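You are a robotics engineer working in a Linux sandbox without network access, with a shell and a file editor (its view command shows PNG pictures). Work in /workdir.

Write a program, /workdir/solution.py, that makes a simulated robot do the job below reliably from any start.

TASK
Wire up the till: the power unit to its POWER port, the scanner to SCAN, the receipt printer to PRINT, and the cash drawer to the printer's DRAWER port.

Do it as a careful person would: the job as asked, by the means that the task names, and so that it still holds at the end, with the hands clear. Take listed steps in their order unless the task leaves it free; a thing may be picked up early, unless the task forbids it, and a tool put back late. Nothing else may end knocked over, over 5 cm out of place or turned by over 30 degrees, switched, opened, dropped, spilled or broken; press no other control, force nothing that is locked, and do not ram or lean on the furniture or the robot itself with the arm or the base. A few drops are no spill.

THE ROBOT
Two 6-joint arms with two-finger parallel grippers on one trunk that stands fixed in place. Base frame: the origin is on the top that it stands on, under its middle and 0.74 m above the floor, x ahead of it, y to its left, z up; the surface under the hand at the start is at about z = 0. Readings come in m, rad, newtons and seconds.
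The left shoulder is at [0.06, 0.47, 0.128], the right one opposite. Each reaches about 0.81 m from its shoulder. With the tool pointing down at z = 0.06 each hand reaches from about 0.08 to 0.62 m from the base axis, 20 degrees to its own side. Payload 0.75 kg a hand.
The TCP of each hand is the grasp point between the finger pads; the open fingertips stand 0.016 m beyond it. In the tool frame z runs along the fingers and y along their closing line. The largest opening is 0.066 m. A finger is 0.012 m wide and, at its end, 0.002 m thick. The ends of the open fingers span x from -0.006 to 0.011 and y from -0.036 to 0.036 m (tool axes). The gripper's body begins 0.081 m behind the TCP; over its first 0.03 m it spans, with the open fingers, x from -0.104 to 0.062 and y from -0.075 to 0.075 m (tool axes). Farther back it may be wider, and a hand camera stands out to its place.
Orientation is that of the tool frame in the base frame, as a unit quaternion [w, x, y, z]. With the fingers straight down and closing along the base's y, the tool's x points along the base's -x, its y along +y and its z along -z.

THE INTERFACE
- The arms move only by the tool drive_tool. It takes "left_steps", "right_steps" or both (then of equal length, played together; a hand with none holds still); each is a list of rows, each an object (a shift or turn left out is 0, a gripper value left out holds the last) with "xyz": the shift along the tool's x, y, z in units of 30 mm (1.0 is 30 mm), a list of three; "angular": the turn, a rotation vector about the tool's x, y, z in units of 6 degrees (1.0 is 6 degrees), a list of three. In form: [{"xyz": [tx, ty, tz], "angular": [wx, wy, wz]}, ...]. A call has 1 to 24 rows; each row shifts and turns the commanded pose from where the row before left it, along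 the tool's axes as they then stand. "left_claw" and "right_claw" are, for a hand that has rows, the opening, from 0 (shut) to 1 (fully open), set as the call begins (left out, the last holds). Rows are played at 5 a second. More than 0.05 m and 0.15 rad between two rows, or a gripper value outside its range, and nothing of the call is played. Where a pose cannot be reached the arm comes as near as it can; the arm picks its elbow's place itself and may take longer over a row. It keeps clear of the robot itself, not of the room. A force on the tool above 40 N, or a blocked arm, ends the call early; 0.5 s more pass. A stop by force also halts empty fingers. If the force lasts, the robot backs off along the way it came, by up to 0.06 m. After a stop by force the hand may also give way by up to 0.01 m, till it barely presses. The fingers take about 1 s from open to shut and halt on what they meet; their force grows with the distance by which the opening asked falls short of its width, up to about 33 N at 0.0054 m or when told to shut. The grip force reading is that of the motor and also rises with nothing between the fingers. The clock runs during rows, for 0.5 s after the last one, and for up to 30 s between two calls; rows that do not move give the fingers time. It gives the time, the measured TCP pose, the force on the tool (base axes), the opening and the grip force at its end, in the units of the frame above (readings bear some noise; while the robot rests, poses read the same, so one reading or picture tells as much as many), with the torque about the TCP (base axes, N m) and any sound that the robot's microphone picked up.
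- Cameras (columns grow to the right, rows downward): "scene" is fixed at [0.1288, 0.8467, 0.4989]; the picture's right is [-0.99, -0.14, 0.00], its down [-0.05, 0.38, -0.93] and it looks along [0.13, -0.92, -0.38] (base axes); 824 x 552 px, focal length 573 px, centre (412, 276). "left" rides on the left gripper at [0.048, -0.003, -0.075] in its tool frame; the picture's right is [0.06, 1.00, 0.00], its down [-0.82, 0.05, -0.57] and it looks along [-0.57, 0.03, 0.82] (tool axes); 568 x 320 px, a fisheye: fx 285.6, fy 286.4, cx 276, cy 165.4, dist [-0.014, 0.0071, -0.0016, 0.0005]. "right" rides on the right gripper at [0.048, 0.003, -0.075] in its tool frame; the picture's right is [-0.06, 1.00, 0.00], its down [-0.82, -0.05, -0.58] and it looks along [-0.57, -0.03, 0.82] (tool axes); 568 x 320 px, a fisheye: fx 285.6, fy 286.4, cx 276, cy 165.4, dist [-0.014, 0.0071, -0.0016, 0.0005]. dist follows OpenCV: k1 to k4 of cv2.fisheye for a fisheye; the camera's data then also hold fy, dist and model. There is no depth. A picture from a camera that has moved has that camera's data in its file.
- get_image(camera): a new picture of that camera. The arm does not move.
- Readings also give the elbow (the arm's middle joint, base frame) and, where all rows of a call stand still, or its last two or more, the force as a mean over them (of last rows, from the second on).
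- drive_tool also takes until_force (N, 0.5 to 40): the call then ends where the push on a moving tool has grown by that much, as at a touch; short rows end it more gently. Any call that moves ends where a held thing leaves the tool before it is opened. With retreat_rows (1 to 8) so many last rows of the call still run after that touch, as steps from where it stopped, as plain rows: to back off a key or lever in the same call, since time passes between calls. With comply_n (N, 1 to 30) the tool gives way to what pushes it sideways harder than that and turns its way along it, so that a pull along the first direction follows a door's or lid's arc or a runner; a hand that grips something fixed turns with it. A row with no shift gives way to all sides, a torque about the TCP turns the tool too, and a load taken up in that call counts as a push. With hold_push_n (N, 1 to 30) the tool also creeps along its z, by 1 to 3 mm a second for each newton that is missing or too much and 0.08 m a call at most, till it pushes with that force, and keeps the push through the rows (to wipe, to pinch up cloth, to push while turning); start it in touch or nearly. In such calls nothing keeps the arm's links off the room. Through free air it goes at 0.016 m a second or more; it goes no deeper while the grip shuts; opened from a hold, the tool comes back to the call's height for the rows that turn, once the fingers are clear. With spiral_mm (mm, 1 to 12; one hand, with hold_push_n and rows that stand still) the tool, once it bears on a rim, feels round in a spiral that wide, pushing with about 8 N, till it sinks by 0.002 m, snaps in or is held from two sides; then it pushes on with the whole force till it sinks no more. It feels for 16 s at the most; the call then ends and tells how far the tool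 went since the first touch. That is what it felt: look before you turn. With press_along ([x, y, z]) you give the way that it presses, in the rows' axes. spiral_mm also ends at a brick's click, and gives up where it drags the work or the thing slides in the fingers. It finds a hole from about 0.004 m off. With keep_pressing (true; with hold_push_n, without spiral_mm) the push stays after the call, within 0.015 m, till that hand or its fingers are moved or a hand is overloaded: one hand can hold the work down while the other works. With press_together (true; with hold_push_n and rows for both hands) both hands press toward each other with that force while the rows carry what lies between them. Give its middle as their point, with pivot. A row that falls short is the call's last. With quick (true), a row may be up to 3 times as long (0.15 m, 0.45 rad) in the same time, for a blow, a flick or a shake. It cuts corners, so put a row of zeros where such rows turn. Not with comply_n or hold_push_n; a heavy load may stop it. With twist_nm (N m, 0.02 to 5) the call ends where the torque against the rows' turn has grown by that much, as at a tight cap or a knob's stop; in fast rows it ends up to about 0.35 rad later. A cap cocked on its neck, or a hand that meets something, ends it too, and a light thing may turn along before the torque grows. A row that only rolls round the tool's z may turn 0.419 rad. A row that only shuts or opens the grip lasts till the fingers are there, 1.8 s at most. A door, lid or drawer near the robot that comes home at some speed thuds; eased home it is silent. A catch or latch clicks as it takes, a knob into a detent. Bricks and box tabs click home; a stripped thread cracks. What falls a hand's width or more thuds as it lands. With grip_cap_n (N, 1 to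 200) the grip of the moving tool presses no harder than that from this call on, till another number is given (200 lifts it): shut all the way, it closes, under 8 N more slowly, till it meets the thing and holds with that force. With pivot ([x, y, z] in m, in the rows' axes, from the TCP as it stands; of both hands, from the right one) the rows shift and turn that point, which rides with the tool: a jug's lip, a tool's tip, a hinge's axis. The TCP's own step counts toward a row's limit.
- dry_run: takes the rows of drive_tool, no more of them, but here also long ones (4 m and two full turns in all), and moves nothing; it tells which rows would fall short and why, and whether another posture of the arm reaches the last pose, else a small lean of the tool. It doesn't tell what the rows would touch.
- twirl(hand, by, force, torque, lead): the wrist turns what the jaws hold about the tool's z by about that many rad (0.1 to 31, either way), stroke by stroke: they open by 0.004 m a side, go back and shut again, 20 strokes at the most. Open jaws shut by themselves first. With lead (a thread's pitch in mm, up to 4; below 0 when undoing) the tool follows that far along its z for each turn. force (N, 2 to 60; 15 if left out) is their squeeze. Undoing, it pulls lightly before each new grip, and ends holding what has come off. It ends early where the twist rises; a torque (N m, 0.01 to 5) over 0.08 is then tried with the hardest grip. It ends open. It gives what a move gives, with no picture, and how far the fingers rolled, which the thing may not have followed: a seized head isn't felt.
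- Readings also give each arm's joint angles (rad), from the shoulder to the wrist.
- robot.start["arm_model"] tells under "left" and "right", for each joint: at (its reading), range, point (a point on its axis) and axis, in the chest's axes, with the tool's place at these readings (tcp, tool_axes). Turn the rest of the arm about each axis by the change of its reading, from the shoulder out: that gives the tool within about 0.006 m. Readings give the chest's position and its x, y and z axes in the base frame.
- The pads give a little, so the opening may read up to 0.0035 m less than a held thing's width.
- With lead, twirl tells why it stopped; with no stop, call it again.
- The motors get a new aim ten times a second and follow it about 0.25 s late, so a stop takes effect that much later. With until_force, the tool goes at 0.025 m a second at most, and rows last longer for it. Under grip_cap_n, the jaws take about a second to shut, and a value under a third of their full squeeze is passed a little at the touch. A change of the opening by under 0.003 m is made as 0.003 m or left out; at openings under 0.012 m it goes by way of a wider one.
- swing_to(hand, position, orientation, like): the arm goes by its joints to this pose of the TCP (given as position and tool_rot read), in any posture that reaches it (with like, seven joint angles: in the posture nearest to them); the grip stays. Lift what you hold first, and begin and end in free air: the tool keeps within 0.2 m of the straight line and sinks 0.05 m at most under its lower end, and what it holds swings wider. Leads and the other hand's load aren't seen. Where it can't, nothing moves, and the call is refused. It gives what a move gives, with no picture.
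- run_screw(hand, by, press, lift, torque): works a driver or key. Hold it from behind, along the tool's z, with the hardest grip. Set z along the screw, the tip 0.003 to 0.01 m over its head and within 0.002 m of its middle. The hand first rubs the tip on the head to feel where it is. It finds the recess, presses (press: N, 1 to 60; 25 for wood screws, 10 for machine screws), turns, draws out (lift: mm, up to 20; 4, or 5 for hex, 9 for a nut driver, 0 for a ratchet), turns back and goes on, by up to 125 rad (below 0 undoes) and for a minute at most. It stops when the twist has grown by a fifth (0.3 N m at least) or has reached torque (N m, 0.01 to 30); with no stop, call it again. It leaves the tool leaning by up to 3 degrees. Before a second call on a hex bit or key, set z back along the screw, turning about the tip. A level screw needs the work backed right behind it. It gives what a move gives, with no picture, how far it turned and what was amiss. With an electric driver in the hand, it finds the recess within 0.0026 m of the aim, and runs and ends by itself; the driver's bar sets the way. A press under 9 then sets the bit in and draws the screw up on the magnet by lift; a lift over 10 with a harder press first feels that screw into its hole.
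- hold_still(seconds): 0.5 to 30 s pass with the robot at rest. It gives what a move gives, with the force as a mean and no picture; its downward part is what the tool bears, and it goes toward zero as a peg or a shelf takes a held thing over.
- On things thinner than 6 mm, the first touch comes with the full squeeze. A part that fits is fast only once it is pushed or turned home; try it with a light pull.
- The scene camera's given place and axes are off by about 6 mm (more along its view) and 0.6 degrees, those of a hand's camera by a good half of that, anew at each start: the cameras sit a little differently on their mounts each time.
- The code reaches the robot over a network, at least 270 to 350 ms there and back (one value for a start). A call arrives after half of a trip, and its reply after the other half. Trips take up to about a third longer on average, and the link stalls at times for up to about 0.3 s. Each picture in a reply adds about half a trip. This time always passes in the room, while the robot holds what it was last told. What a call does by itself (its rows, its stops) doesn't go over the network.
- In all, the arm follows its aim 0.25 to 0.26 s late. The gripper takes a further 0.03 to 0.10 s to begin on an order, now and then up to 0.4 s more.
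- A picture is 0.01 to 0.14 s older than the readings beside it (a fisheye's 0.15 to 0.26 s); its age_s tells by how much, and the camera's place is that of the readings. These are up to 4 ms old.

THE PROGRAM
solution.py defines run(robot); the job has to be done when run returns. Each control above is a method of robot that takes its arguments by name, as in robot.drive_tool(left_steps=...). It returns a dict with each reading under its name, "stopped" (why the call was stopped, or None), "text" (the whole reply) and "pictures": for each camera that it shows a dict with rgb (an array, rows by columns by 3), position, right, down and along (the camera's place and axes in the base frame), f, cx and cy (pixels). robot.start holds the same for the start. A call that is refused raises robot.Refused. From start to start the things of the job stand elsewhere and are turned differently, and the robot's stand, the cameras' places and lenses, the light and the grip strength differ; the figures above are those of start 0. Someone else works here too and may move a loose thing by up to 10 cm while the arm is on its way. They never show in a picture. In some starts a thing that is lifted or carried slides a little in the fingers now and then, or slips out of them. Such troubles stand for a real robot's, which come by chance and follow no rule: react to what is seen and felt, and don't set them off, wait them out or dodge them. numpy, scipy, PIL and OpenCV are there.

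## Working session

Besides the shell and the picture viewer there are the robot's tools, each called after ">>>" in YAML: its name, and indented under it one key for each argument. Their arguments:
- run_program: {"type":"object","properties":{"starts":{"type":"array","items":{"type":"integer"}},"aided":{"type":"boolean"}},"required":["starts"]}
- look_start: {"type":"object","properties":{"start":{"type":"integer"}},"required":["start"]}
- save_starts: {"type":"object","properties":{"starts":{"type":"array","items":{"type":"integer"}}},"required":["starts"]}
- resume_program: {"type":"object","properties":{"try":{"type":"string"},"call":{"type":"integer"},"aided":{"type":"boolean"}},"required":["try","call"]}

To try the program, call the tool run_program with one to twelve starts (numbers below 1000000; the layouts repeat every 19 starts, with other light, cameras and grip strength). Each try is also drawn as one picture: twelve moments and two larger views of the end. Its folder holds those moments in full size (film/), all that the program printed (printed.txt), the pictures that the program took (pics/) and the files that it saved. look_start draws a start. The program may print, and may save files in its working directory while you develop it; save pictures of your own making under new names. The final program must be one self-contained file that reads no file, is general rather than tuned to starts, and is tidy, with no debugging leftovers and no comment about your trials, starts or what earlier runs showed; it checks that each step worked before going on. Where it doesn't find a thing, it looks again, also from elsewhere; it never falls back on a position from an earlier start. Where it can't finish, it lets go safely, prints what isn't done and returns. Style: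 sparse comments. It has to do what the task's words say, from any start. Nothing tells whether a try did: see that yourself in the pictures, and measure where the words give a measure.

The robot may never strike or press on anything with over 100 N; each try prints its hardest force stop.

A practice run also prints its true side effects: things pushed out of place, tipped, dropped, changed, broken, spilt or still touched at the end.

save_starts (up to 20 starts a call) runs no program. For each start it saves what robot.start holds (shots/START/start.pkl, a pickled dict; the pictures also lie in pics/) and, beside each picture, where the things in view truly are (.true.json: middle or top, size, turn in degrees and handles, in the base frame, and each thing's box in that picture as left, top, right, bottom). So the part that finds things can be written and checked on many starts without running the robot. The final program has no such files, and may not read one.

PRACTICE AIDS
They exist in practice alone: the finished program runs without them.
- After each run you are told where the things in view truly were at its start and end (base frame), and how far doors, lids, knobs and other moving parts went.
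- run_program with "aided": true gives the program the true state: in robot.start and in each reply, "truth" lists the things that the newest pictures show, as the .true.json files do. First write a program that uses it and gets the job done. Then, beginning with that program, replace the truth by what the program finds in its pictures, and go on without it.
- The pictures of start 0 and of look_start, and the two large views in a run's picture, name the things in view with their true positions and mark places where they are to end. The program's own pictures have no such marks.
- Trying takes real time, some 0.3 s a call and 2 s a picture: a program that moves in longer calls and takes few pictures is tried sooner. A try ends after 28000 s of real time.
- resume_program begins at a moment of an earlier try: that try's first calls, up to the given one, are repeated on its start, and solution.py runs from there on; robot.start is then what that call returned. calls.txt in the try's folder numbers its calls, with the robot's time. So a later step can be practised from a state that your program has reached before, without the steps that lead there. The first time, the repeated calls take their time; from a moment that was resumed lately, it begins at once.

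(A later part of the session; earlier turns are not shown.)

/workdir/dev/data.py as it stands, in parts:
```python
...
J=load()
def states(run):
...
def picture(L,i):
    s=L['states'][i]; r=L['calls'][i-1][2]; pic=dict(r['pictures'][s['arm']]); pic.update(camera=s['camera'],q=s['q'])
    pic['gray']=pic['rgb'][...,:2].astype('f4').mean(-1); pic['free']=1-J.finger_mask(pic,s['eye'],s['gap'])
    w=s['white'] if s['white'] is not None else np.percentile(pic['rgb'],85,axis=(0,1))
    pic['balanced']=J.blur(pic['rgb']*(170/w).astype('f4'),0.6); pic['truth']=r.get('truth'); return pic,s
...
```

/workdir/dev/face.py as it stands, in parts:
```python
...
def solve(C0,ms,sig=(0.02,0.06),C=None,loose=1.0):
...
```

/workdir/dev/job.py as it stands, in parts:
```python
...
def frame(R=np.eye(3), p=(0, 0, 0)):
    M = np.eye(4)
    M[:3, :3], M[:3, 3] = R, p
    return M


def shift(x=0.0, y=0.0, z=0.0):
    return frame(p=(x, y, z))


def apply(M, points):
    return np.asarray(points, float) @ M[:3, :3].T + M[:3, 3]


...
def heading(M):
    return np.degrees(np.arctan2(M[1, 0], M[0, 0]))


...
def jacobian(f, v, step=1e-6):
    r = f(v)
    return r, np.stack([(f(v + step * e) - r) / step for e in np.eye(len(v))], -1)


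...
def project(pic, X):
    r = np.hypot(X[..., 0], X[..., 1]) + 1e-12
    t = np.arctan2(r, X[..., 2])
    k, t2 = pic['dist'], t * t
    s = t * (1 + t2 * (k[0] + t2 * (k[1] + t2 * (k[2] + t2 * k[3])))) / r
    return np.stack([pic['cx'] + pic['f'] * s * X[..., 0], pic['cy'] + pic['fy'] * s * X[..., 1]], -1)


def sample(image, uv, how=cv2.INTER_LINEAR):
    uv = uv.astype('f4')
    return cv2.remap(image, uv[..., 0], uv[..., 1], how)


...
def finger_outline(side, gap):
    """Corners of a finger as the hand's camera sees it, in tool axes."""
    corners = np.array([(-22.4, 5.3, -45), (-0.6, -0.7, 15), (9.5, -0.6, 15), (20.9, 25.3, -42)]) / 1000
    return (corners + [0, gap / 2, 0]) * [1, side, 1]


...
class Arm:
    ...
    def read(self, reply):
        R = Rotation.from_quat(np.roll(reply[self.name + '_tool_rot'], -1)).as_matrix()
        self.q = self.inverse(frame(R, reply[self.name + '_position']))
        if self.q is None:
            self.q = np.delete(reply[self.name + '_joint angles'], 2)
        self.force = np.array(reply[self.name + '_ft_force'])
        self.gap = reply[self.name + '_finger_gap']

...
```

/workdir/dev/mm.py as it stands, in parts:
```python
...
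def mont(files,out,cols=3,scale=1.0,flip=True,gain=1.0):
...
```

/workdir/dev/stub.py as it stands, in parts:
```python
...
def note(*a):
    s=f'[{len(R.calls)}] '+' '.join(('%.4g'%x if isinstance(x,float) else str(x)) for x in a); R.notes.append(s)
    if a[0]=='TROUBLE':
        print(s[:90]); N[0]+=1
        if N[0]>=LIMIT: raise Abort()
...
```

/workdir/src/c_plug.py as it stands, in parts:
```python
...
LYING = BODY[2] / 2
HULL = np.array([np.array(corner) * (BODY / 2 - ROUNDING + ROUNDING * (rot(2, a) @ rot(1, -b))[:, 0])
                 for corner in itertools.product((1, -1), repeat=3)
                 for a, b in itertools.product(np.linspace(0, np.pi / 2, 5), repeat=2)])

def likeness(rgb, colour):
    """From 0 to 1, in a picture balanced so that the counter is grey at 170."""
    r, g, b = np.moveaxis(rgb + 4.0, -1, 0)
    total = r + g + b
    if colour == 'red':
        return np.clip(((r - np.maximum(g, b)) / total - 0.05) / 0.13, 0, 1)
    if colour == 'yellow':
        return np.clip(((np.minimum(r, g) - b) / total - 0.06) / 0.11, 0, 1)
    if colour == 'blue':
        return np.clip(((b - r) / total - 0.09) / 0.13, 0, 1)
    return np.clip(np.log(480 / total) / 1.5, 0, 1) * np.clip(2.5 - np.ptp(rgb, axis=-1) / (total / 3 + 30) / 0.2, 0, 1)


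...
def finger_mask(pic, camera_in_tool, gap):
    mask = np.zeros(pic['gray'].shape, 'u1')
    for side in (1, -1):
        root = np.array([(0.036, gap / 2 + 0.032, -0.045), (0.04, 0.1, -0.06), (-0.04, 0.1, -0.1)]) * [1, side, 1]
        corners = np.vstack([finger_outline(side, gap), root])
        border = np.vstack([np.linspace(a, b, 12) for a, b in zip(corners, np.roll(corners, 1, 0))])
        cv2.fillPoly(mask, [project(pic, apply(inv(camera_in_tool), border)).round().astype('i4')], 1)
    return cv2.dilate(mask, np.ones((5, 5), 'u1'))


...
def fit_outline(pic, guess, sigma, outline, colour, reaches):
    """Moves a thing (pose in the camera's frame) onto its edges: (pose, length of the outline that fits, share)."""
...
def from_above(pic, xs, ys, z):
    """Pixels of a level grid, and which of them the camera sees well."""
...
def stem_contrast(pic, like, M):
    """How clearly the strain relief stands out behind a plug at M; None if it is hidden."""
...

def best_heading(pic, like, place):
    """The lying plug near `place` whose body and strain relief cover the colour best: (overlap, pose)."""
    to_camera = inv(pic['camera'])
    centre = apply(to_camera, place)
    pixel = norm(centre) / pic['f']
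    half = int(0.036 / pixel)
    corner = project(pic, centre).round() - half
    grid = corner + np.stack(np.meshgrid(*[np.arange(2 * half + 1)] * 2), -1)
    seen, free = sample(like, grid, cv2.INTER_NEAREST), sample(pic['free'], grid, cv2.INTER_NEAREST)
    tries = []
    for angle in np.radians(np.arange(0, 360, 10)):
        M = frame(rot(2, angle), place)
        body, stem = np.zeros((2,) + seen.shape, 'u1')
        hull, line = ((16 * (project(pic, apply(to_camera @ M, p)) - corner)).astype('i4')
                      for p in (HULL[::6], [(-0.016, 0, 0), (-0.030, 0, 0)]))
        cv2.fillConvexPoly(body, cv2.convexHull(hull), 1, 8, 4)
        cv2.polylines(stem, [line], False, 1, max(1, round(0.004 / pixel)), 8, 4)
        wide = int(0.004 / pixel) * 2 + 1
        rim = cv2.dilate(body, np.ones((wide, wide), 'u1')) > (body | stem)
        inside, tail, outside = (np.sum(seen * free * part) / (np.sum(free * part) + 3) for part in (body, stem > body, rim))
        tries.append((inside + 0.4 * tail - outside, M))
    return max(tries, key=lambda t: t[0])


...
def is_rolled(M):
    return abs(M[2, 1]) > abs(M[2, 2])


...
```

```bash
cd /workdir; cat dev/build.sh dev/stub.py dev/log.py dev/hook.py dev/data.py dev/replay.py dev/u8.py dev/u9.py dev/u10.py dev/pv.py dev/mm.py; ls runs; du -sh runs; nproc; free -g
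```

```text
cd /workdir; cat src/?_*.py > dev/job.py
python3 - <<Q
s=open('/workdir/dev/job.py').read(); compile(s,'job','exec')
open('/workdir/solution.py','w').write('LIMIT=${1:-4}\nSOURCE='+repr(s)+'\n'+open('/workdir/dev/stub.py').read())
Q
import sys,time,traceback; sys.path.insert(0,'/workdir/dev')
from log import Log
import numpy as np
np.set_printoptions(suppress=True,precision=1,linewidth=200,legacy='1.25')
R=None; N=[0]
class Abort(BaseException): pass
def note(*a):
    s=f'[{len(R.calls)}] '+' '.join(('%.4g'%x if isinstance(x,float) else str(x)) for x in a); R.notes.append(s)
    if a[0]=='TROUBLE':
        print(s[:90]); N[0]+=1
        if N[0]>=LIMIT: raise Abort()
_G={'note':note}
exec(compile(SOURCE,'job','exec'),_G)
import hook; hook.attach(_G,lambda:R)
def run(robot):
    global R; R=Log(robot); t=time.process_time(); t0=time.time(); N[0]=0
    try: _G['run'](R)
    except Abort: print('aborted')
    finally:
        R.save(); open('notes.txt','w').write('\n'.join(R.notes)+'\n'); print('cpu',round(time.process_time()-t),'real',round(time.time()-t0))
import pickle
class Log:
    """Wraps the robot and records everything."""
    def __init__(s,robot): s._r=robot; s.start=robot.start; s.Refused=robot.Refused; s.calls=[]; s.notes=[]; s.states={}
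    def __getattr__(s,n):
        f=getattr(s._r,n)
        def g(**k):
            r=f(**k); c=dict(r)
            if 'pictures' in c: c['pictures']={a:dict(b) for a,b in c['pictures'].items()}
            s.calls.append((n,k,c)); return r
        return g
    def save(s):
        st={k:v for k,v in s.start.items()}
        pickle.dump(dict(start=st,calls=s.calls,notes=s.notes,states=s.states),open('log.pkl','wb'))
import numpy as np
def attach(G,get):
    look=G['Rig'].look
    def wrapped(self,arm):
        pic=look(self,arm); R=get()
        R.states[len(R.calls)]=dict(arm=arm.name,q=pic['q'],camera=pic['camera'],gap=arm.gap,eye=arm.camera_in_tool(),row=self.row.copy(),white=self.whites.get(arm),
            held=None if arm.held is None else arm.held.copy(),errors=arm.errors.copy(),mount=arm.mount,seated=dict(self.seated),caller=__import__('sys')._getframe(1).f_code.co_name)
        return pic
    G['Rig'].look=wrapped
import sys,os,pickle,glob; sys.path.insert(0,'/workdir/dev')
from replay import *
import hook,cv2
J=load()
def states(run):
    L=pickle.load(open(f'/workdir/runs/{run}/log.pkl','rb'))
    if 'states' not in L:
        from log import Log
        t=open(f'/workdir/runs/{run}/solution.py').read(); G0={}; exec(t[:t.index('\nimport sys,time')],G0)
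        G={'note':lambda *a:None}; exec(G0['SOURCE'],G); R=Log(Replay(run)); hook.attach(G,lambda:R)
        try: G['run'](R)
        except End as e: print('end',e)
        L['states']=R.states; pickle.dump(L,open(f'/workdir/runs/{run}/log.pkl','wb'))
    return L
def picture(L,i):
    s=L['states'][i]; r=L['calls'][i-1][2]; pic=dict(r['pictures'][s['arm']]); pic.update(camera=s['camera'],q=s['q'])
    pic['gray']=pic['rgb'][...,:2].astype('f4').mean(-1); pic['free']=1-J.finger_mask(pic,s['eye'],s['gap'])
    w=s['white'] if s['white'] is not None else np.percentile(pic['rgb'],85,axis=(0,1))
    pic['balanced']=J.blur(pic['rgb']*(170/w).astype('f4'),0.6); pic['truth']=r.get('truth'); return pic,s
def draw(pic,Ms,scale=3,centre=None,half=70):
    im=np.clip(pic['balanced'][...,::-1],0,255).astype('u1'); im=(255*(im/255)**.6).astype('u1'); im=cv2.resize(im,None,fx=scale,fy=scale,interpolation=cv2.INTER_CUBIC)
    for M,c in Ms:
        _,uv,_=J.plug_outline(pic,J.inv(pic['camera'])@M)
        for p in uv: cv2.circle(im,tuple(((p+.5)*scale).astype(int).tolist()),1,c,-1)
    if centre is not None:
        u=(J.project(pic,J.apply(J.inv(pic['camera']),centre))+.5)*scale
        im=cv2.getRectSubPix(im,(2*half*scale,2*half*scale),tuple(map(float,u)))
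    return im[::-1,::-1].copy()
"""Replays a log against the current source as long as the calls agree in kind."""
import sys,pickle,numpy as np,time
np.set_printoptions(suppress=True,precision=1,linewidth=200)
class End(BaseException): pass
class Replay:
    class Refused(Exception): pass
    def __init__(s,run,upto=10**9):
        s.L=pickle.load(open(f'/workdir/runs/{run}/log.pkl','rb')); s.start=s.L['start']; s.i=0; s.upto=min(upto,len(s.L['calls']))
    def __getattr__(s,n):
        def g(**k):
            if s.i>=s.upto or s.L['calls'][s.i][0]!=n: raise End(f'{s.i} {n}')
            s.i+=1; return s.L['calls'][s.i-1][2]
        return g
def load(note=lambda *a:None):
    import glob
    src=''.join(open(f).read() for f in sorted(glob.glob('/workdir/src/?_*.py')))
    open('/workdir/dev/job.py','w').write(src)
    import job; job.note=note; return job
from data import *
import time
rows=[]; t0=time.time(); miss=[]
for run in sorted(r for r in os.listdir('../runs') if any(r.startswith(a) for a in sys.argv[1:])):
  L=states(run)
  for i,s in L['states'].items():
    pic,s=picture(L,i)
    if s['held'] is not None or i<30 or not pic['truth']: continue
    for col in J.TIP:
        C=[]; J.note=lambda *a:C.append(a[1:]); F=J.find_plugs(pic,col,s['row'][0,3]-.003)
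        T=[t for t in pic['truth'] if t['name']==col+' plug']
        for M,o,sh,st,fl in C:
            t=min(T,key=lambda t:J.norm(t['centre']-M[:3,3]),default=None); ok=t is not None and J.norm(t['centre']-M[:3,3])<.016
            if t is not None and t['centre'][2]>.02 and J.norm(t['centre']-M[:3,3])<.07: continue
            rows.append(dict(run=run,i=i,col=col,ok=ok,o=o,sh=sh,st=st,fl=fl,M=M,d=J.norm(M[:3,3]-pic['camera'][:3,3]),dh=J.wrap(J.heading(M)-t['yaw']-90) if ok else 0,rolled=J.is_rolled(M),trolled=ok and t['foot_top_z'][1]>.0165,acc=any(M is f[0] for f in F)))
        for t in T:
            X=J.inv(pic['camera'])@J.frame(J.rot(2,np.radians(t['yaw']+90)),t['centre']); uv=J.project(pic,J.apply(X,J.HULL[::6]*1.5))
            if t['centre'][2]<.02 and J.norm(X[:3,3])<min(.45,2.3*pic['camera'][2,3]) and J.sample(pic['free'],uv[None],0).all():
                miss.append((run,i,col,t['centre'],any(J.norm(f[0][:3,3]-t['centre'])<.016 for f in F)))
pickle.dump((rows,miss),open('u8.pkl','wb')); print(time.time()-t0)
import pickle,pl,numpy as np
rows,miss=pickle.load(open('u8.pkl','rb')); P=[[],[]]
for col in('red','blue','black','yellow'):
    R=[r for r in rows if r['col']==col]; c=lambda r:(0,0,255) if not r['ok'] else (255,0,255) if abs(r['dh'])>20 and not r['trolled'] else (255,0,0) if r['rolled'] else (0,160,0)
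    P[0].append([(r['sh'],r['o'],c(r)) for r in R]); P[1].append([(r['sh'],-.3 if r['st'] is None else r['st'],c(r)) for r in R])
    m=[x for x in miss if x[2]==col]; print(col,len(m),'missed',[(x[0][4:],x[1]) for x in m if not x[4]][:14],'false',[(r['run'][4:],r['i']) for r in R if r['acc'] and not r['ok']][:10],'flip',[(r['run'][4:],r['i']) for r in R if r['acc'] and abs(r['dh'])>20 and not r['trolled']][:10])
pl.grid(P,w=360,h=300)
from data import *
from mm import mont
rows,miss=pickle.load(open('u8.pkl','rb')); ims=[]
items=[(x[0],x[1],x[2],np.array(x[3]),'miss') for x in miss if not x[4]]+[(r['run'],r['i'],r['col'],r['M'][:3,3],'false' if not r['ok'] else 'flip' if abs(r['dh'])>20 else 'roll') for r in rows if r['acc'] and (not r['ok'] or (abs(r['dh'])>20 and not r['trolled']) or (r['rolled']!=r['trolled'] and r['d']<.22))]
for run,i,col,p,why in items[:18]:
    pic,s=picture(states(run),i); R=[r for r in rows if (r['run'],r['i'],r['col'])==(run,i,col) and J.norm(r['M'][:3,3]-p)<.02]
    im=draw(pic,[(r['M'],(0,255,0)) for r in R[:1]],3,p,48); cv2.putText(im,f'{run[9:]} {i} {why} '+' '.join('%.2f/%.2f'%(r['sh'],r['st'] or 0) for r in R[:2]),(2,14),0,.45,(0,255,255),1); ims.append(im)
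mont(ims,'../view/a.jpg',6,1,flip=False)
"""pv.py RUN cols scale call..."""
import sys,glob,pickle,cv2,numpy as np; sys.path.insert(0,'/workdir/dev')
from mm import mont
L=pickle.load(open(f'/workdir/runs/{sys.argv[1]}/log.pkl','rb')); ims=[]
for a in sys.argv[4:]:
    lo,hi=(a.split('-')*2)[:2]
    for i in range(int(lo),int(hi)+1):
        if i<=len(L['calls']) and L['calls'][i-1][0]=='get_image':
            for nm,p in L['calls'][i-1][2]['pictures'].items():
                im=p['rgb'][::-1,::-1,::-1].copy(); cv2.putText(im,f'{i} {nm}',(5,15),0,.55,(0,255,255),1); ims.append(im)
mont(ims,'/workdir/view/a.jpg',int(sys.argv[2]),float(sys.argv[3]),flip=False)
import sys, cv2, numpy as np, glob, os
def mont(files,out,cols=3,scale=1.0,flip=True,gain=1.0):
    ims=[]
    for f in files:
        im=cv2.imread(f) if isinstance(f,str) else f
        if flip: im=im[::-1,::-1].copy()
        im=cv2.resize(im,None,fx=scale,fy=scale,interpolation=cv2.INTER_CUBIC if scale>1 else cv2.INTER_AREA)
        if gain!=1: im=(255*(im/255.)**(1/gain)).astype('u1')
        if isinstance(f,str): cv2.putText(im,os.path.basename(f)[:-4],(5,15),0,0.5,(0,255,255),1)
        ims.append(im)
    while len(ims)%cols: ims.append(ims[0]*0)
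    cv2.imwrite(out,np.vstack([np.hstack(ims[i:i+cols]) for i in range(0,len(ims),cols)]),[cv2.IMWRITE_JPEG_QUALITY,92])
if __name__=='__main__':
    d=sys.argv[1]; cols=int(sys.argv[2]); sc=float(sys.argv[3])
    fs=[glob.glob(f'{d}/pics/{int(n):03d}_*.png')[0] for n in sys.argv[4:]]
    mont(fs,'view/a.jpg',cols,sc)
002_start1
003_start0
004_start0
004_start18
005_start0
006_start0
007_start0
008_start13
008_start15
008_start3
008_start4
009_start0
010_start0
011_start0
012_start0
013_start0
014_start0
015_start0
015_start3
016_start20
016_start21
016_start22
016_start24
016_start25
016_start26
016_start27
016_start28
016_start29
016_start30
986M	runs
2
               total        used        free      shared  buff/cache   available
Mem:               3           0           3           0           0           3
Swap:              0           0           0
```

View /workdir/start0/pics/000_scene.png

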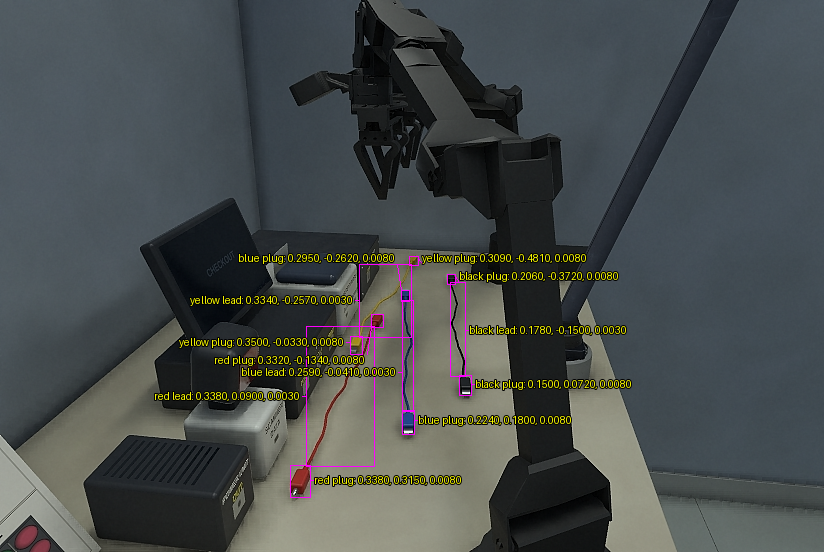

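```bash
cd /workdir/dev; cat > fm.py <<'E'
from data import *
from mm import mont
L=states('015_start0'); ims=[]; want=[.066,.04,.027,.0157]
for g in want:
    i=min((i for i in L['states'] if i>32),key=lambda i:abs(L['states'][i]['gap']-g)); pic,s=picture(L,i)
    im=np.clip(pic['balanced'][...,::-1],0,255).astype('u1'); im=(255*(im/255)**.5).astype('u1')
    im=cv2.resize(im,None,fx=1.5,fy=1.5)
    cs,_=cv2.findContours(cv2.resize(1-pic['free'],None,fx=1.5,fy=1.5,interpolation=0),cv2.RETR_LIST,cv2.CHAIN_APPROX_NONE); cv2.drawContours(im,cs,-1,(0,0,255),1)
    for side in (1,-1):
        for k,p in enumerate(J.project(pic,J.apply(J.inv(s['eye']),J.finger_outline(side,s['gap'])))): cv2.circle(im,tuple((p*1.5).astype(int).tolist()),3,(0,255,80*k),-1)
    ims.append(im)
mont(ims,'../view/a.jpg',2,1)
E
python3 fm.py
```

```text
(no output)
```

View /workdir/view/a.jpg

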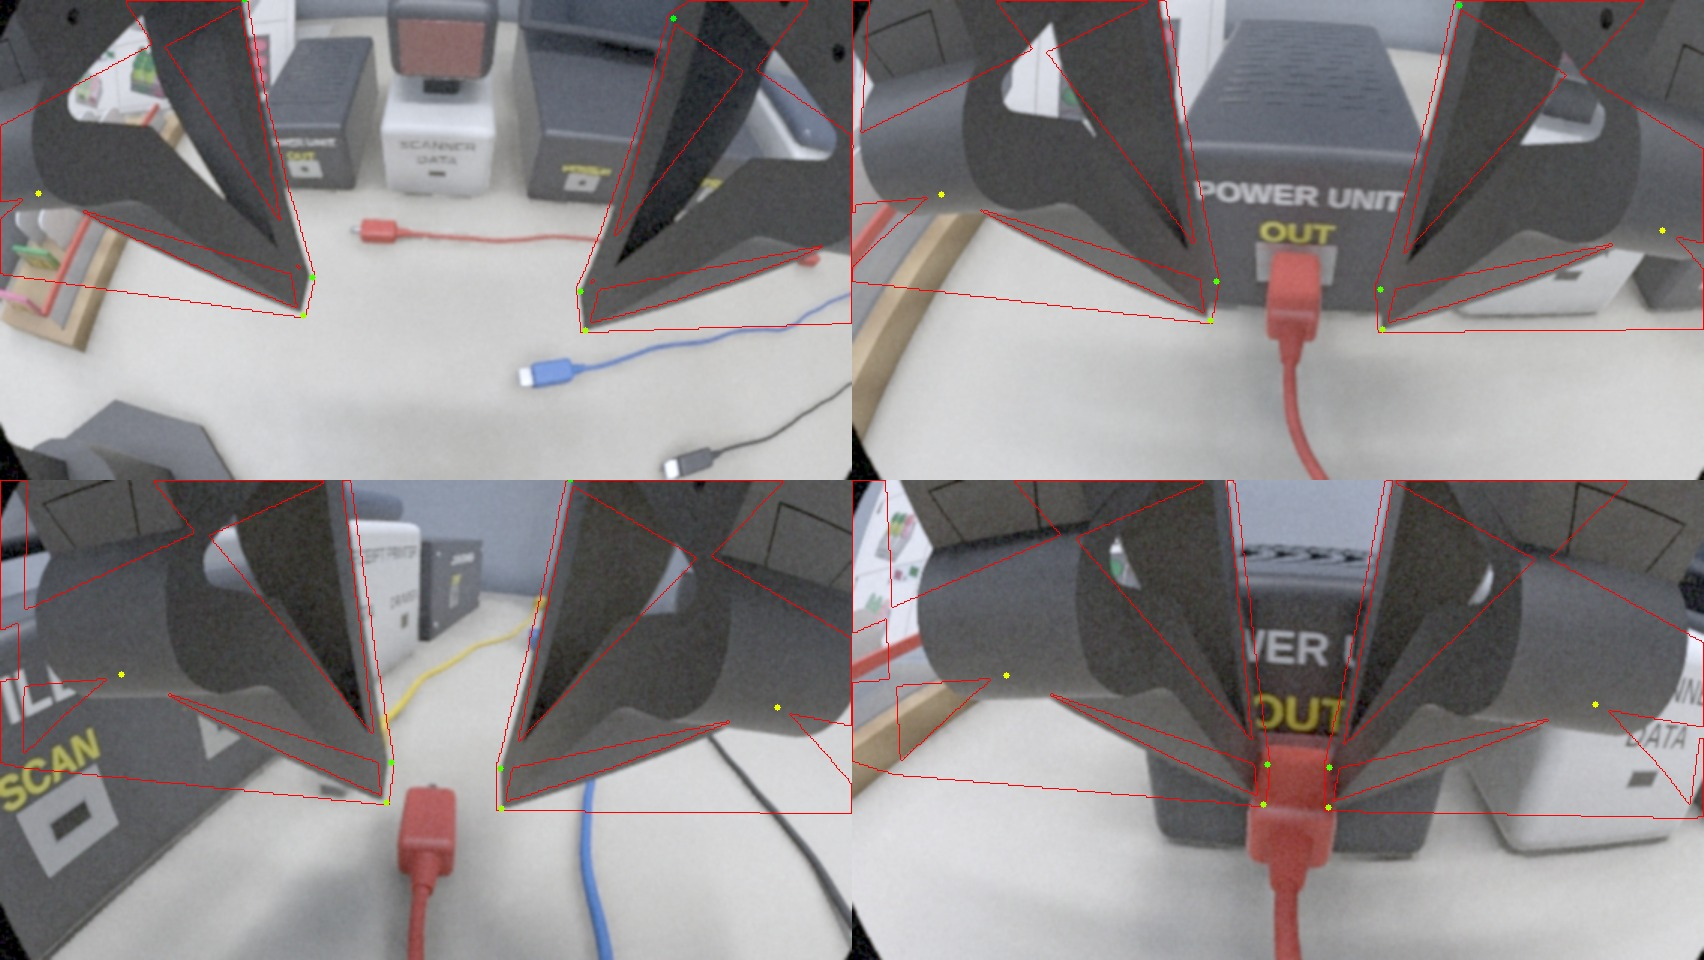

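```bash
cd /workdir; python3 - <<'E'
s=open('src/c_plug.py').read()
s=s.replace("np.roll(corners, 1, 0))","np.roll(corners, -1, 0))")
s=s.replace("""    mask = np.zeros(pic['gray'].shape, 'u1')
    for side""","""    v, u = np.indices(pic['gray'].shape)
    mask = (np.hypot(u - pic['cx'], v - pic['cy']) > 1.0 * pic['f']).astype('u1')
    for side""")
open('src/c_plug.py','w').write(s)
E
cd dev; python3 fm.py
```

```text
(no output)
```

View /workdir/view/a.jpg

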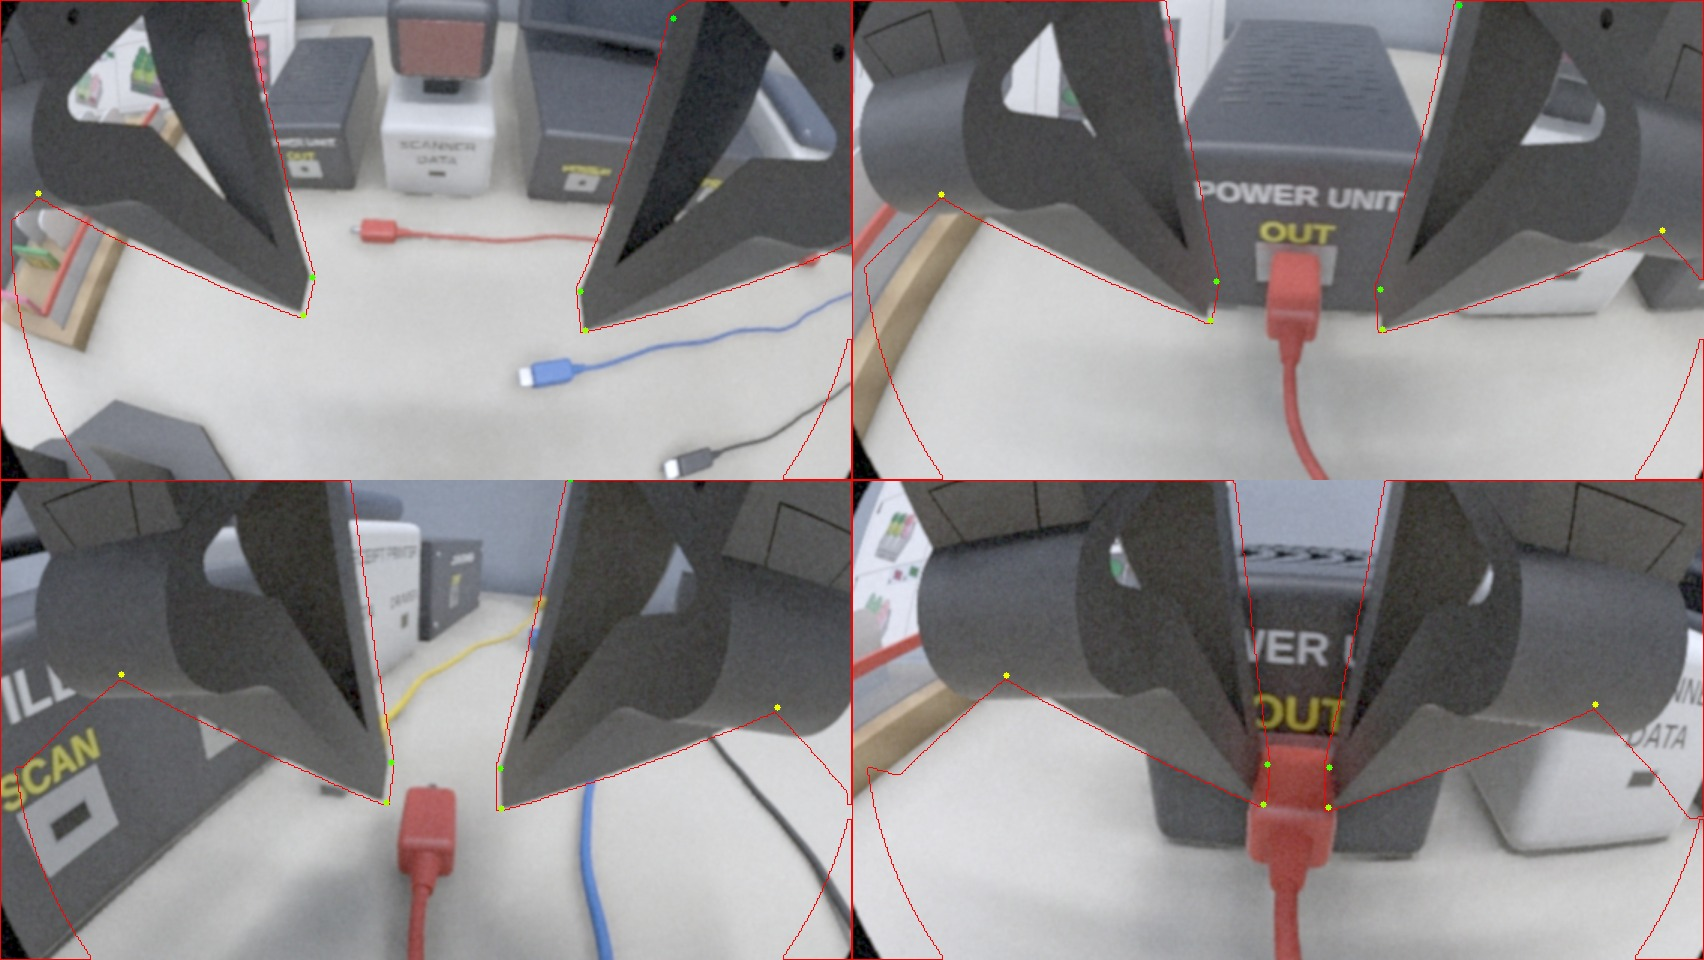

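```bash
cd /workdir; python3 - <<'E'
s=open('src/c_plug.py').read()
s=s.replace("> 1.0 * pic['f']","> 1.07 * pic['f']")
s=s.replace("""        root = np.array([(0.036, gap / 2 + 0.032, -0.045), (0.04, 0.1, -0.06), (-0.04, 0.1, -0.1)]) * [1, side, 1]
        corners = np.vstack([finger_outline(side, gap), root])
""","""        root = np.array([(0.0183, gap / 2 + 0.0194, -0.029), (0.027, gap / 2 + 0.032, -0.045), (0.03, 0.1, -0.06), (-0.04, 0.1, -0.1)])
        corners = np.vstack([finger_outline(side, gap)[:3], root * [1, side, 1]])
""")
open('src/c_plug.py','w').write(s)
E
cd dev; python3 fm.py; python3 - <<'E'
import cv2
im=cv2.imread('../view/a.jpg'); cv2.imwrite('../view/b.jpg',cv2.resize(im,None,fx=.6,fy=.6,interpolation=cv2.INTER_AREA))
E
python3 u8.py 016 015; python3 u9.py; python3 u10.py
```

```text
38.6324827671051
red 101 missed [] false [] flip [('start20', 34), ('start24', 36), ('start24', 48), ('start26', 34), ('start26', 36), ('start26', 53)]
blue 102 missed [] false [] flip []
black 93 missed [('start20', 50), ('start20', 62), ('start22', 72)] false [] flip [('start25', 44)]
yellow 107 missed [] false [] flip [('start30', 61)]
```

View /workdir/view/b.jpg

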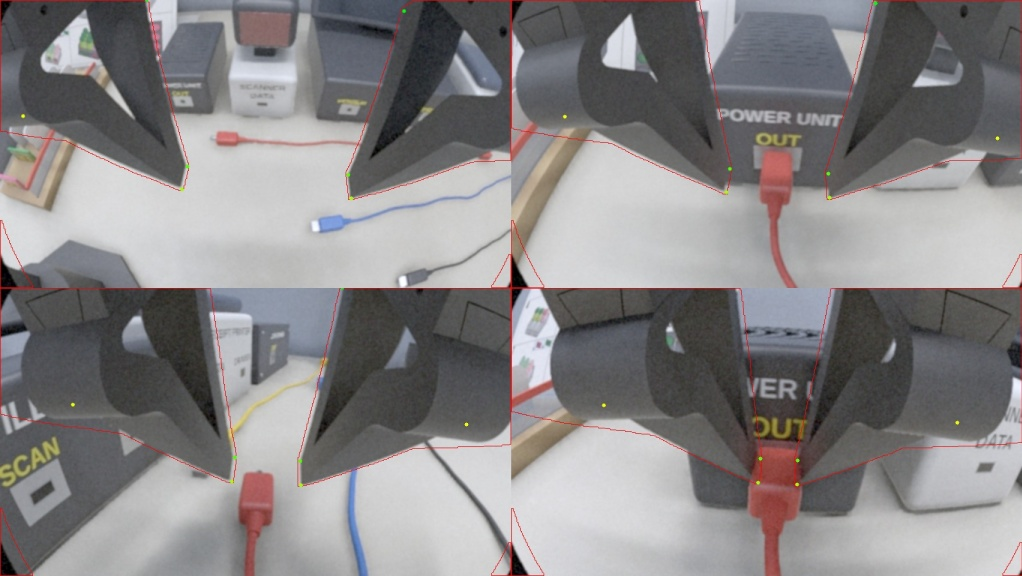

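View /workdir/view/a.jpg

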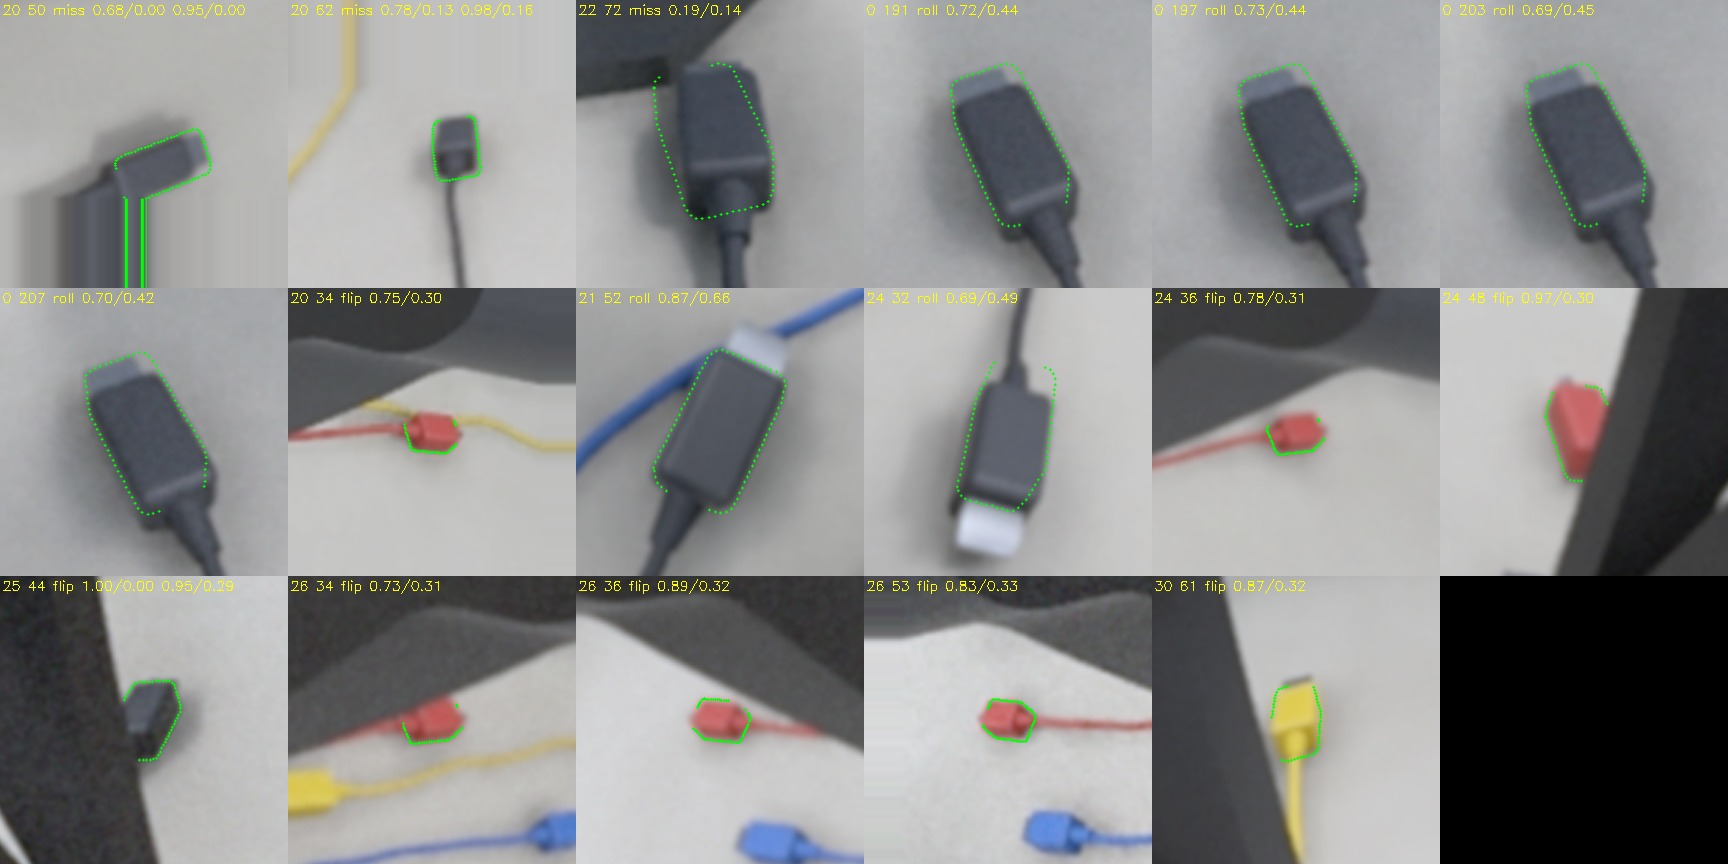

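```bash
cd /workdir; grep -v 'learn\|held\|face\|cand' runs/015_start0/notes.txt | cut -c1-200 | head -120; ls shots | tr '\n' ' '
```

```text
[30] calib [382.4  76.9  31.4] [array([-1.,  1.,  1., -6.,  1., 38.,  1.,  2.,  2.,  3., -2., -2.]), array([ 11.,   3.,   2., -14., -22.,  24.,  -1.,  -1.,  -3.,  -1.,  -1.,  -0.])] [array([0., 0., 0.
[36] options [(2.5, 'left', [0.337, 0.317], 91, 'OUT'), (inf, 'right', [0.337, 0.317], 91, 'OUT'), (4.6, 'left', [0.332, -0.133], -93, 'POWER'), (9.7, 'right', [0.332, -0.133], -93, 'POWER')]
[39] grasp red OUT left [336.8 317.4   5.8] 90.37 2.647 [78.4 32.  -8. ]
[42] hover [ 1.  -0.6  0.2 -4.5  8.5  1.2] 1
[45] descent [ 0.9 -0.5 -0.4] [ 0.3 -0.9  1. ]
[46] gap 0.0161
[53] tip [-22.9  -4.    2.5 -13.9  -5.2  -3.5]
[55] tip [-11.3   1.   -0.6   8.1   4.   -4.3]
[57] tip [-6.9 -1.1  0.4 -3.9 -1.5  1. ]
[58] tip [-1.1 -0.3  0.6 -4.5 -3.3  2.9]
[59] press 0 [ 3.6 -0.9 -0. ] [-9.2  0.8  3.8]
[60] press 5 [ 4.5 -0.8  0.2] [-9.   1.2 -0.3]
[61] press 10 [ 5.8 -0.6  0.3] [-11.9   0.8  -1.8]
[62] press 15 [ 6.5 -0.7  0.4] [-16.7   1.   -2.4]
[63] press 20 [ 7.6 -0.6  0.4] [-22.9   1.   -2.4]
[64] press 25 [10.6 -0.6  0.7] [-21.9  -0.7  -4.4]
[65] press 30 [11.7 -0.6  0.8] [-36.    2.2  -3. ]
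[67] depth 11.48
[71] home [ 1.3 -0.1 -0.3  0.9  9.5 -5. ] 0.9701
[74] options [(1.3, 'left', [0.306, 0.007], -75, 'POWER'), (8.3, 'right', [0.306, 0.007], -75, 'POWER')]
[76] grasp red POWER left [305.8   6.6   5.7] -74.68 2.116 [-74.7  32.    0. ]
[78] hover [  0.6   0.4   0.2  -2.  -13.7   1.4] 0.9688
[81] descent [0.1 0.2 0.3] [-1.9  4.4  2.4]
[82] gap 0.0157
[89] tip [-24.6  -2.4   5.   -9.8  -2.1  -9.4]
[91] tip [-10.9  -0.3  -0.1  -3.3  -7.2  -5.6]
[93] tip [-5.2 -0.3  0.4 -2.3 -1.1  9. ]
[94] tip [-1.7  1.3 -0.2  1.6  1.3 10.2]
[95] tip [-0.9 -0.4 -0.3  1.7  1.3 10.2]
[96] press 0 [ 3.2  0.7 -0.3] [-4.6  5.1  1.5]
[97] press 5 [ 4.9  0.  -0.2] [-9.   3.7  2.5]
[98] press 10 [6.3 0.5 0. ] [-11.8   1.5   1.4]
[99] press 15 [ 7.5  0.4 -0. ] [-17.6   2.1   1.2]
[100] press 20 [11.7  0.4  0. ] [-22.3   0.9  -0.5]
[101] press 25 [11.8  0.3 -0. ] [-32.1   3.8   1.3]
[103] depth 11
[107] home [ 0.9 -0.1 -0.2  0.1  4.8  4.7] 1
[113] options [(3.3, 'left', [0.223, 0.182], 102, 'SCANNER'), (11.1, 'right', [0.223, 0.182], 102, 'SCANNER'), (inf, 'left', [0.296, -0.262], -81, 'SCAN'), (1.4, 'right', [0.296, -0.262], -81, 'SCAN')
[116] grasp blue SCAN right [ 297.6 -262.2    5.6] -80.53 1.831 [-80.5  32.    0. ]
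[118] hover [  2.6  -0.2  -0.9   6.7 -28.8   3.7] 0.9091
[121] descent [0.3 0.6 0.1] [-0.1  0.6  1.3]
[122] gap 0.0157
[129] tip [-22.8  -0.2   0.4  -8.9 -17.6  -6.4]
[131] tip [-12.3  -0.3  -0.5  -0.5   7.7   2. ]
[133] tip [-4.7 -0.2  0.9 -0.2 -6.7  3.8]
[134] tip [-3.   0.9  0.2  4.2 -8.6  3. ]
[135] tip [-0.5  0.5  0.1  4.2 -8.7  2.9]
[136] press 0 [2.3 0.2 0.4] [-3.7 -8.5 -1.1]
[137] press 5 [4.  0.3 0.3] [ -9.5 -11.   -0.8]
[138] press 10 [5.2 0.4 0.3] [-16.4 -10.   -0.3]
[139] press 15 [9.6 0.4 0.1] [-16.9  -0.1  -0.8]
[140] stop 20 [11.3 -0.1  0.1]
[141] depth 11.12
[145] home [ 1.6 -0.1 -0.  -0.2 10.5 -2.6] 0.9836
[152] options [(2.3, 'left', [0.205, 0.232], 76, 'SCANNER'), (10.5, 'right', [0.205, 0.232], 76, 'SCANNER')]
[154] grasp blue SCANNER left [205.2 233.5   4.9] 75.61 4.295 [75.6 32.   0. ]
[156] hover [  0.6  -0.2   0.7  -2.  -18.3   5.7] 0.9385
[159] descent [-0.6 -0.4  0.6] [ 0.7 -0.1  1.6]
[160] gap 0.0157
[167] tip [-22.6  -1.5   3.2  -1.2  -6.7  -4.3]
[169] tip [-12.6  -0.5   0.5   4.3  -8.5  -3.2]
[171] tip [-3.3 -0.1  0.5 -5.7 -5.7  3.1]
[172] tip [-1.6 -0.4 -0.2 -3.7 -3.8  3.7]
[173] press 0 [3.  0.1 0.3] [-4.2  4.   0.9]
[174] press 5 [4.6 0.3 0.2] [-6.2  2.   1.2]
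[175] press 10 [5.9 0.4 0.3] [-11.5   0.8  -1. ]
[176] press 15 [7.3 0.4 0.1] [-18.    0.4  -1.1]
[177] press 20 [9.7 0.1 0.2] [-17.1   0.3  -5. ]
[178] press 25 [11.7  0.2  0.1] [-27.9  -0.2  -1.9]
[179] stop 30 [11.7  0.2  0.1]
[180] depth 11.85
[184] home [ 0.9  0.2 -0.5 -0.1  7.4  0.3] 1
[189] options [(1.6, 'left', [0.146, 0.071], 82, 'PRINT'), (1.9, 'right', [0.146, 0.071], 82, 'PRINT'), (inf, 'left', [0.208, -0.371], -82, 'PRINTER'), (1.2, 'right', [0.208, -0.371], -82, 'PRINTER')]
[191] TROUBLE the plug is not where it was seen
[195] options [(1.6, 'left', [0.146, 0.071], 82, 'PRINT'), (1.9, 'right', [0.146, 0.071], 82, 'PRINT'), (inf, 'left', [0.208, -0.372], -82, 'PRINTER'), (1.2, 'right', [0.208, -0.372], -82, 'PRINTER')]
[197] TROUBLE the plug is not where it was seen
[201] options [(1.9, 'left', [0.146, 0.071], 82, 'PRINT'), (2.2, 'right', [0.146, 0.071], 82, 'PRINT'), (inf, 'left', [0.208, -0.372], -82, 'PRINTER'), (1.2, 'right', [0.208, -0.372], -82, 'PRINTER')]
[203] TROUBLE the plug is not where it was seen
[205] options [(inf, 'left', [0.208, -0.371], -84, 'PRINT'), (2.5, 'right', [0.208, -0.371], -84, 'PRINT'), (inf, 'left', [0.155, -0.423], 134, 'PRINTER'), (4.2, 'right', [0.155, -0.423], 134, 'PRINTE
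[207] TROUBLE the plug is not where it was seen
0 1 10 11 12 13 14 15 16 17 18 2 3 4 5 6 7 8 9 
```

```bash
cd /workdir; python3 - <<'E'
s=open('src/c_plug.py').read()
a=s.index("def best_heading"); 
s=s[:a]+'''def best_cover(pic, like, place):
    """The lying plug near `place` whose body and strain relief cover the colour best: (overlap, pose)."""
    to_camera = inv(pic['camera'])
    centre = apply(to_camera, place)
    pixel = norm(centre) / pic['f']
    half, play = int(0.036 / pixel), int(0.008 / pixel)
    corner = project(pic, centre).round() - half
    grid = corner - play + np.stack(np.meshgrid(*[np.arange(2 * (half + play) + 1)] * 2), -1)
    free = sample(pic['free'], grid, cv2.INTER_NEAREST).astype('f4')
    seen = sample(like, grid, cv2.INTER_NEAREST) * free
    tries = []
    for angle in np.radians(np.arange(0, 360, 10)):
        M = frame(rot(2, angle), place)
        body, stem, tip = parts = np.zeros((3, 2 * half + 1, 2 * half + 1), 'u1')
        for part, points in zip(parts, (HULL[::6], STEM, NOSE)):
            uv = project(pic, apply(to_camera @ M, points)) - corner
            cv2.fillConvexPoly(part, cv2.convexHull((16 * uv).astype('i4')), 1, 8, 4)
        wide = int(0.004 / pixel) * 2 + 1
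        rim = cv2.dilate(body, np.ones((wide, wide), 'u1')) > (body | stem | tip)
        inside, tail, outside = (np.divide(*(cv2.matchTemplate(image, part.astype('f4'), cv2.TM_CCORR) + floor for image, floor
                                             in ((seen, 0), (free, 0.1 * part.sum() + 1)))) for part in (body, stem > body, rim))
        score = inside + 0.4 * tail - outside
        r, c = np.unravel_index(score.argmax(), score.shape)
        tries.append((score[r, c], M, (c - play, r - play)))
    overlap, M, offset = max(tries, key=lambda t: t[0])
    rates = jacobian(lambda v: project(pic, apply(to_camera, place + np.r_[v, 0])), np.zeros(2))[1]
    return overlap, shift(*np.linalg.solve(rates, offset)) @ M


def fit_lying(pic, colour, guess):
    """The pose of a plug lying about at `guess`, and the share of its outline that fits."""
    sigma = (0.004, 0.004, 0.002, 0.03, 0.05, 0.2)
    M, count, share = fit_outline(pic, inv(pic['camera']) @ guess, sigma, plug_outline, colour, (5, 3, 2, 2))
    return pic['camera'] @ M, share * min(1, count / 35)


def find_plugs(pic, colour, front, places=()):
    """The plugs of a colour that lie in view before the devices, looking at `places` first."""
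    xs, ys = np.arange(-0.06, front, 0.0015), np.arange(-0.62, 0.62, 0.0015)
    like = likeness(pic['balanced'], colour).astype('f4')
    uv, seen = from_above(pic, xs, ys, LYING)
    places, plugs = [np.r_[place[:2], LYING] for place in places], []
    for level in (0.75, 0.6, 0.42) if colour == 'black' else (0.5,):
        depth = 0.0015 * cv2.distanceTransform(((sample(like, uv) > level) & seen).astype('u1'), cv2.DIST_L2, 5)
        count, labels, stats, middles = cv2.connectedComponentsWithStats((depth > 0.0058).astype('u1'))
        places += [np.array([xs[0] + 0.0015 * middles[k, 1], ys[0] + 0.0015 * middles[k, 0], LYING]) for k in range(1, count)
                   if stats[k, 2:4].max() < 35 and depth[labels == k].max() < 0.018]
    for place in places:
        if any(norm(M[:3, 3] - place) < 0.014 for M in plugs):
            continue
        overlap, guess = best_cover(pic, like, place)
        if overlap < 0.35:
            continue
        M = fit_lying(pic, colour, guess)[0]
        M = max(M, M @ frame(rot(2, np.pi)), key=lambda P: stem_contrast(pic, like, P) or 0.2)
        M, share = fit_lying(pic, colour, frame(rot(2, np.radians(heading(M))), (*M[:2, 3], LYING)))
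        stem = stem_contrast(pic, like, M)
        note('cand', M, overlap, share, stem, None)
        if share > 0.58 and (stem or 0) > 0.28 and all(norm(P[:3, 3] - M[:3, 3]) > 0.014 for P in plugs):
            plugs.append(M)
    return plugs

'''
s=s.replace('''

def likeness''','''STEM = HULL[::6] * (0.6, 0.3, 0.33) - (0.022, 0, 0)
NOSE = HULL[::6] * (0.4, 0.85, 0.5) + (0.02, 0, 0)


def likeness''',1)
open('src/c_plug.py','w').write(s)
s=open('dev/u8.py').read()
s=s.replace("rolled=J.is_rolled(M)","rolled=False,e=(J.inv(J.frame(J.rot(2,np.radians(t['yaw']+90)),t['centre']))@M)[:3,3] if ok else None").replace("M is f[0]","M is f").replace("f[0][:3,3]","f[:3,3]")
open('dev/u8.py','w').write(s)
s=open('dev/u10.py').read()
s=s.replace("(r['rolled']!=r['trolled'] and r['d']<.22)","(r['sh']<.8 and r['d']<.22)")
open('dev/u10.py','w').write(s)
E
sed -n 1,14p src/c_plug.py; cd dev;python3 u8.py 016 015; python3 u9.py; python3 u10.py
```

```text
# ---------------------------------------------------------------- plugs
# Plug frame: origin in the middle of the body, x towards the tip, z up.
BODY, ROUNDING = np.array([0.030, 0.017, 0.015]), 0.003
TIP = {'red': 0.010, 'blue': 0.010, 'black': 0.010, 'yellow': 0.014}
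LYING = BODY[2] / 2
HULL = np.array([np.array(corner) * (BODY / 2 - ROUNDING + ROUNDING * (rot(2, a) @ rot(1, -b))[:, 0])
                 for corner in itertools.product((1, -1), repeat=3)
                 for a, b in itertools.product(np.linspace(0, np.pi / 2, 5), repeat=2)])
STEM = HULL[::6] * (0.6, 0.3, 0.33) - (0.022, 0, 0)
NOSE = HULL[::6] * (0.4, 0.85, 0.5) + (0.02, 0, 0)


def likeness(rgb, colour):
    """From 0 to 1, in a picture balanced so that the counter is grey at 170."""
141.95904278755188
red 101 missed [('start3', 81), ('start3', 103), ('start3', 109), ('start3', 115)] false [] flip [('start20', 34), ('start24', 36), ('start26', 34), ('start26', 36)]
blue 102 missed [] false [] flip []
black 93 missed [('start20', 50), ('start20', 62), ('start22', 72)] false [] flip [('start0', 76), ('start22', 37), ('start25', 44)]
yellow 107 missed [] false [] flip [('start30', 61)]
```

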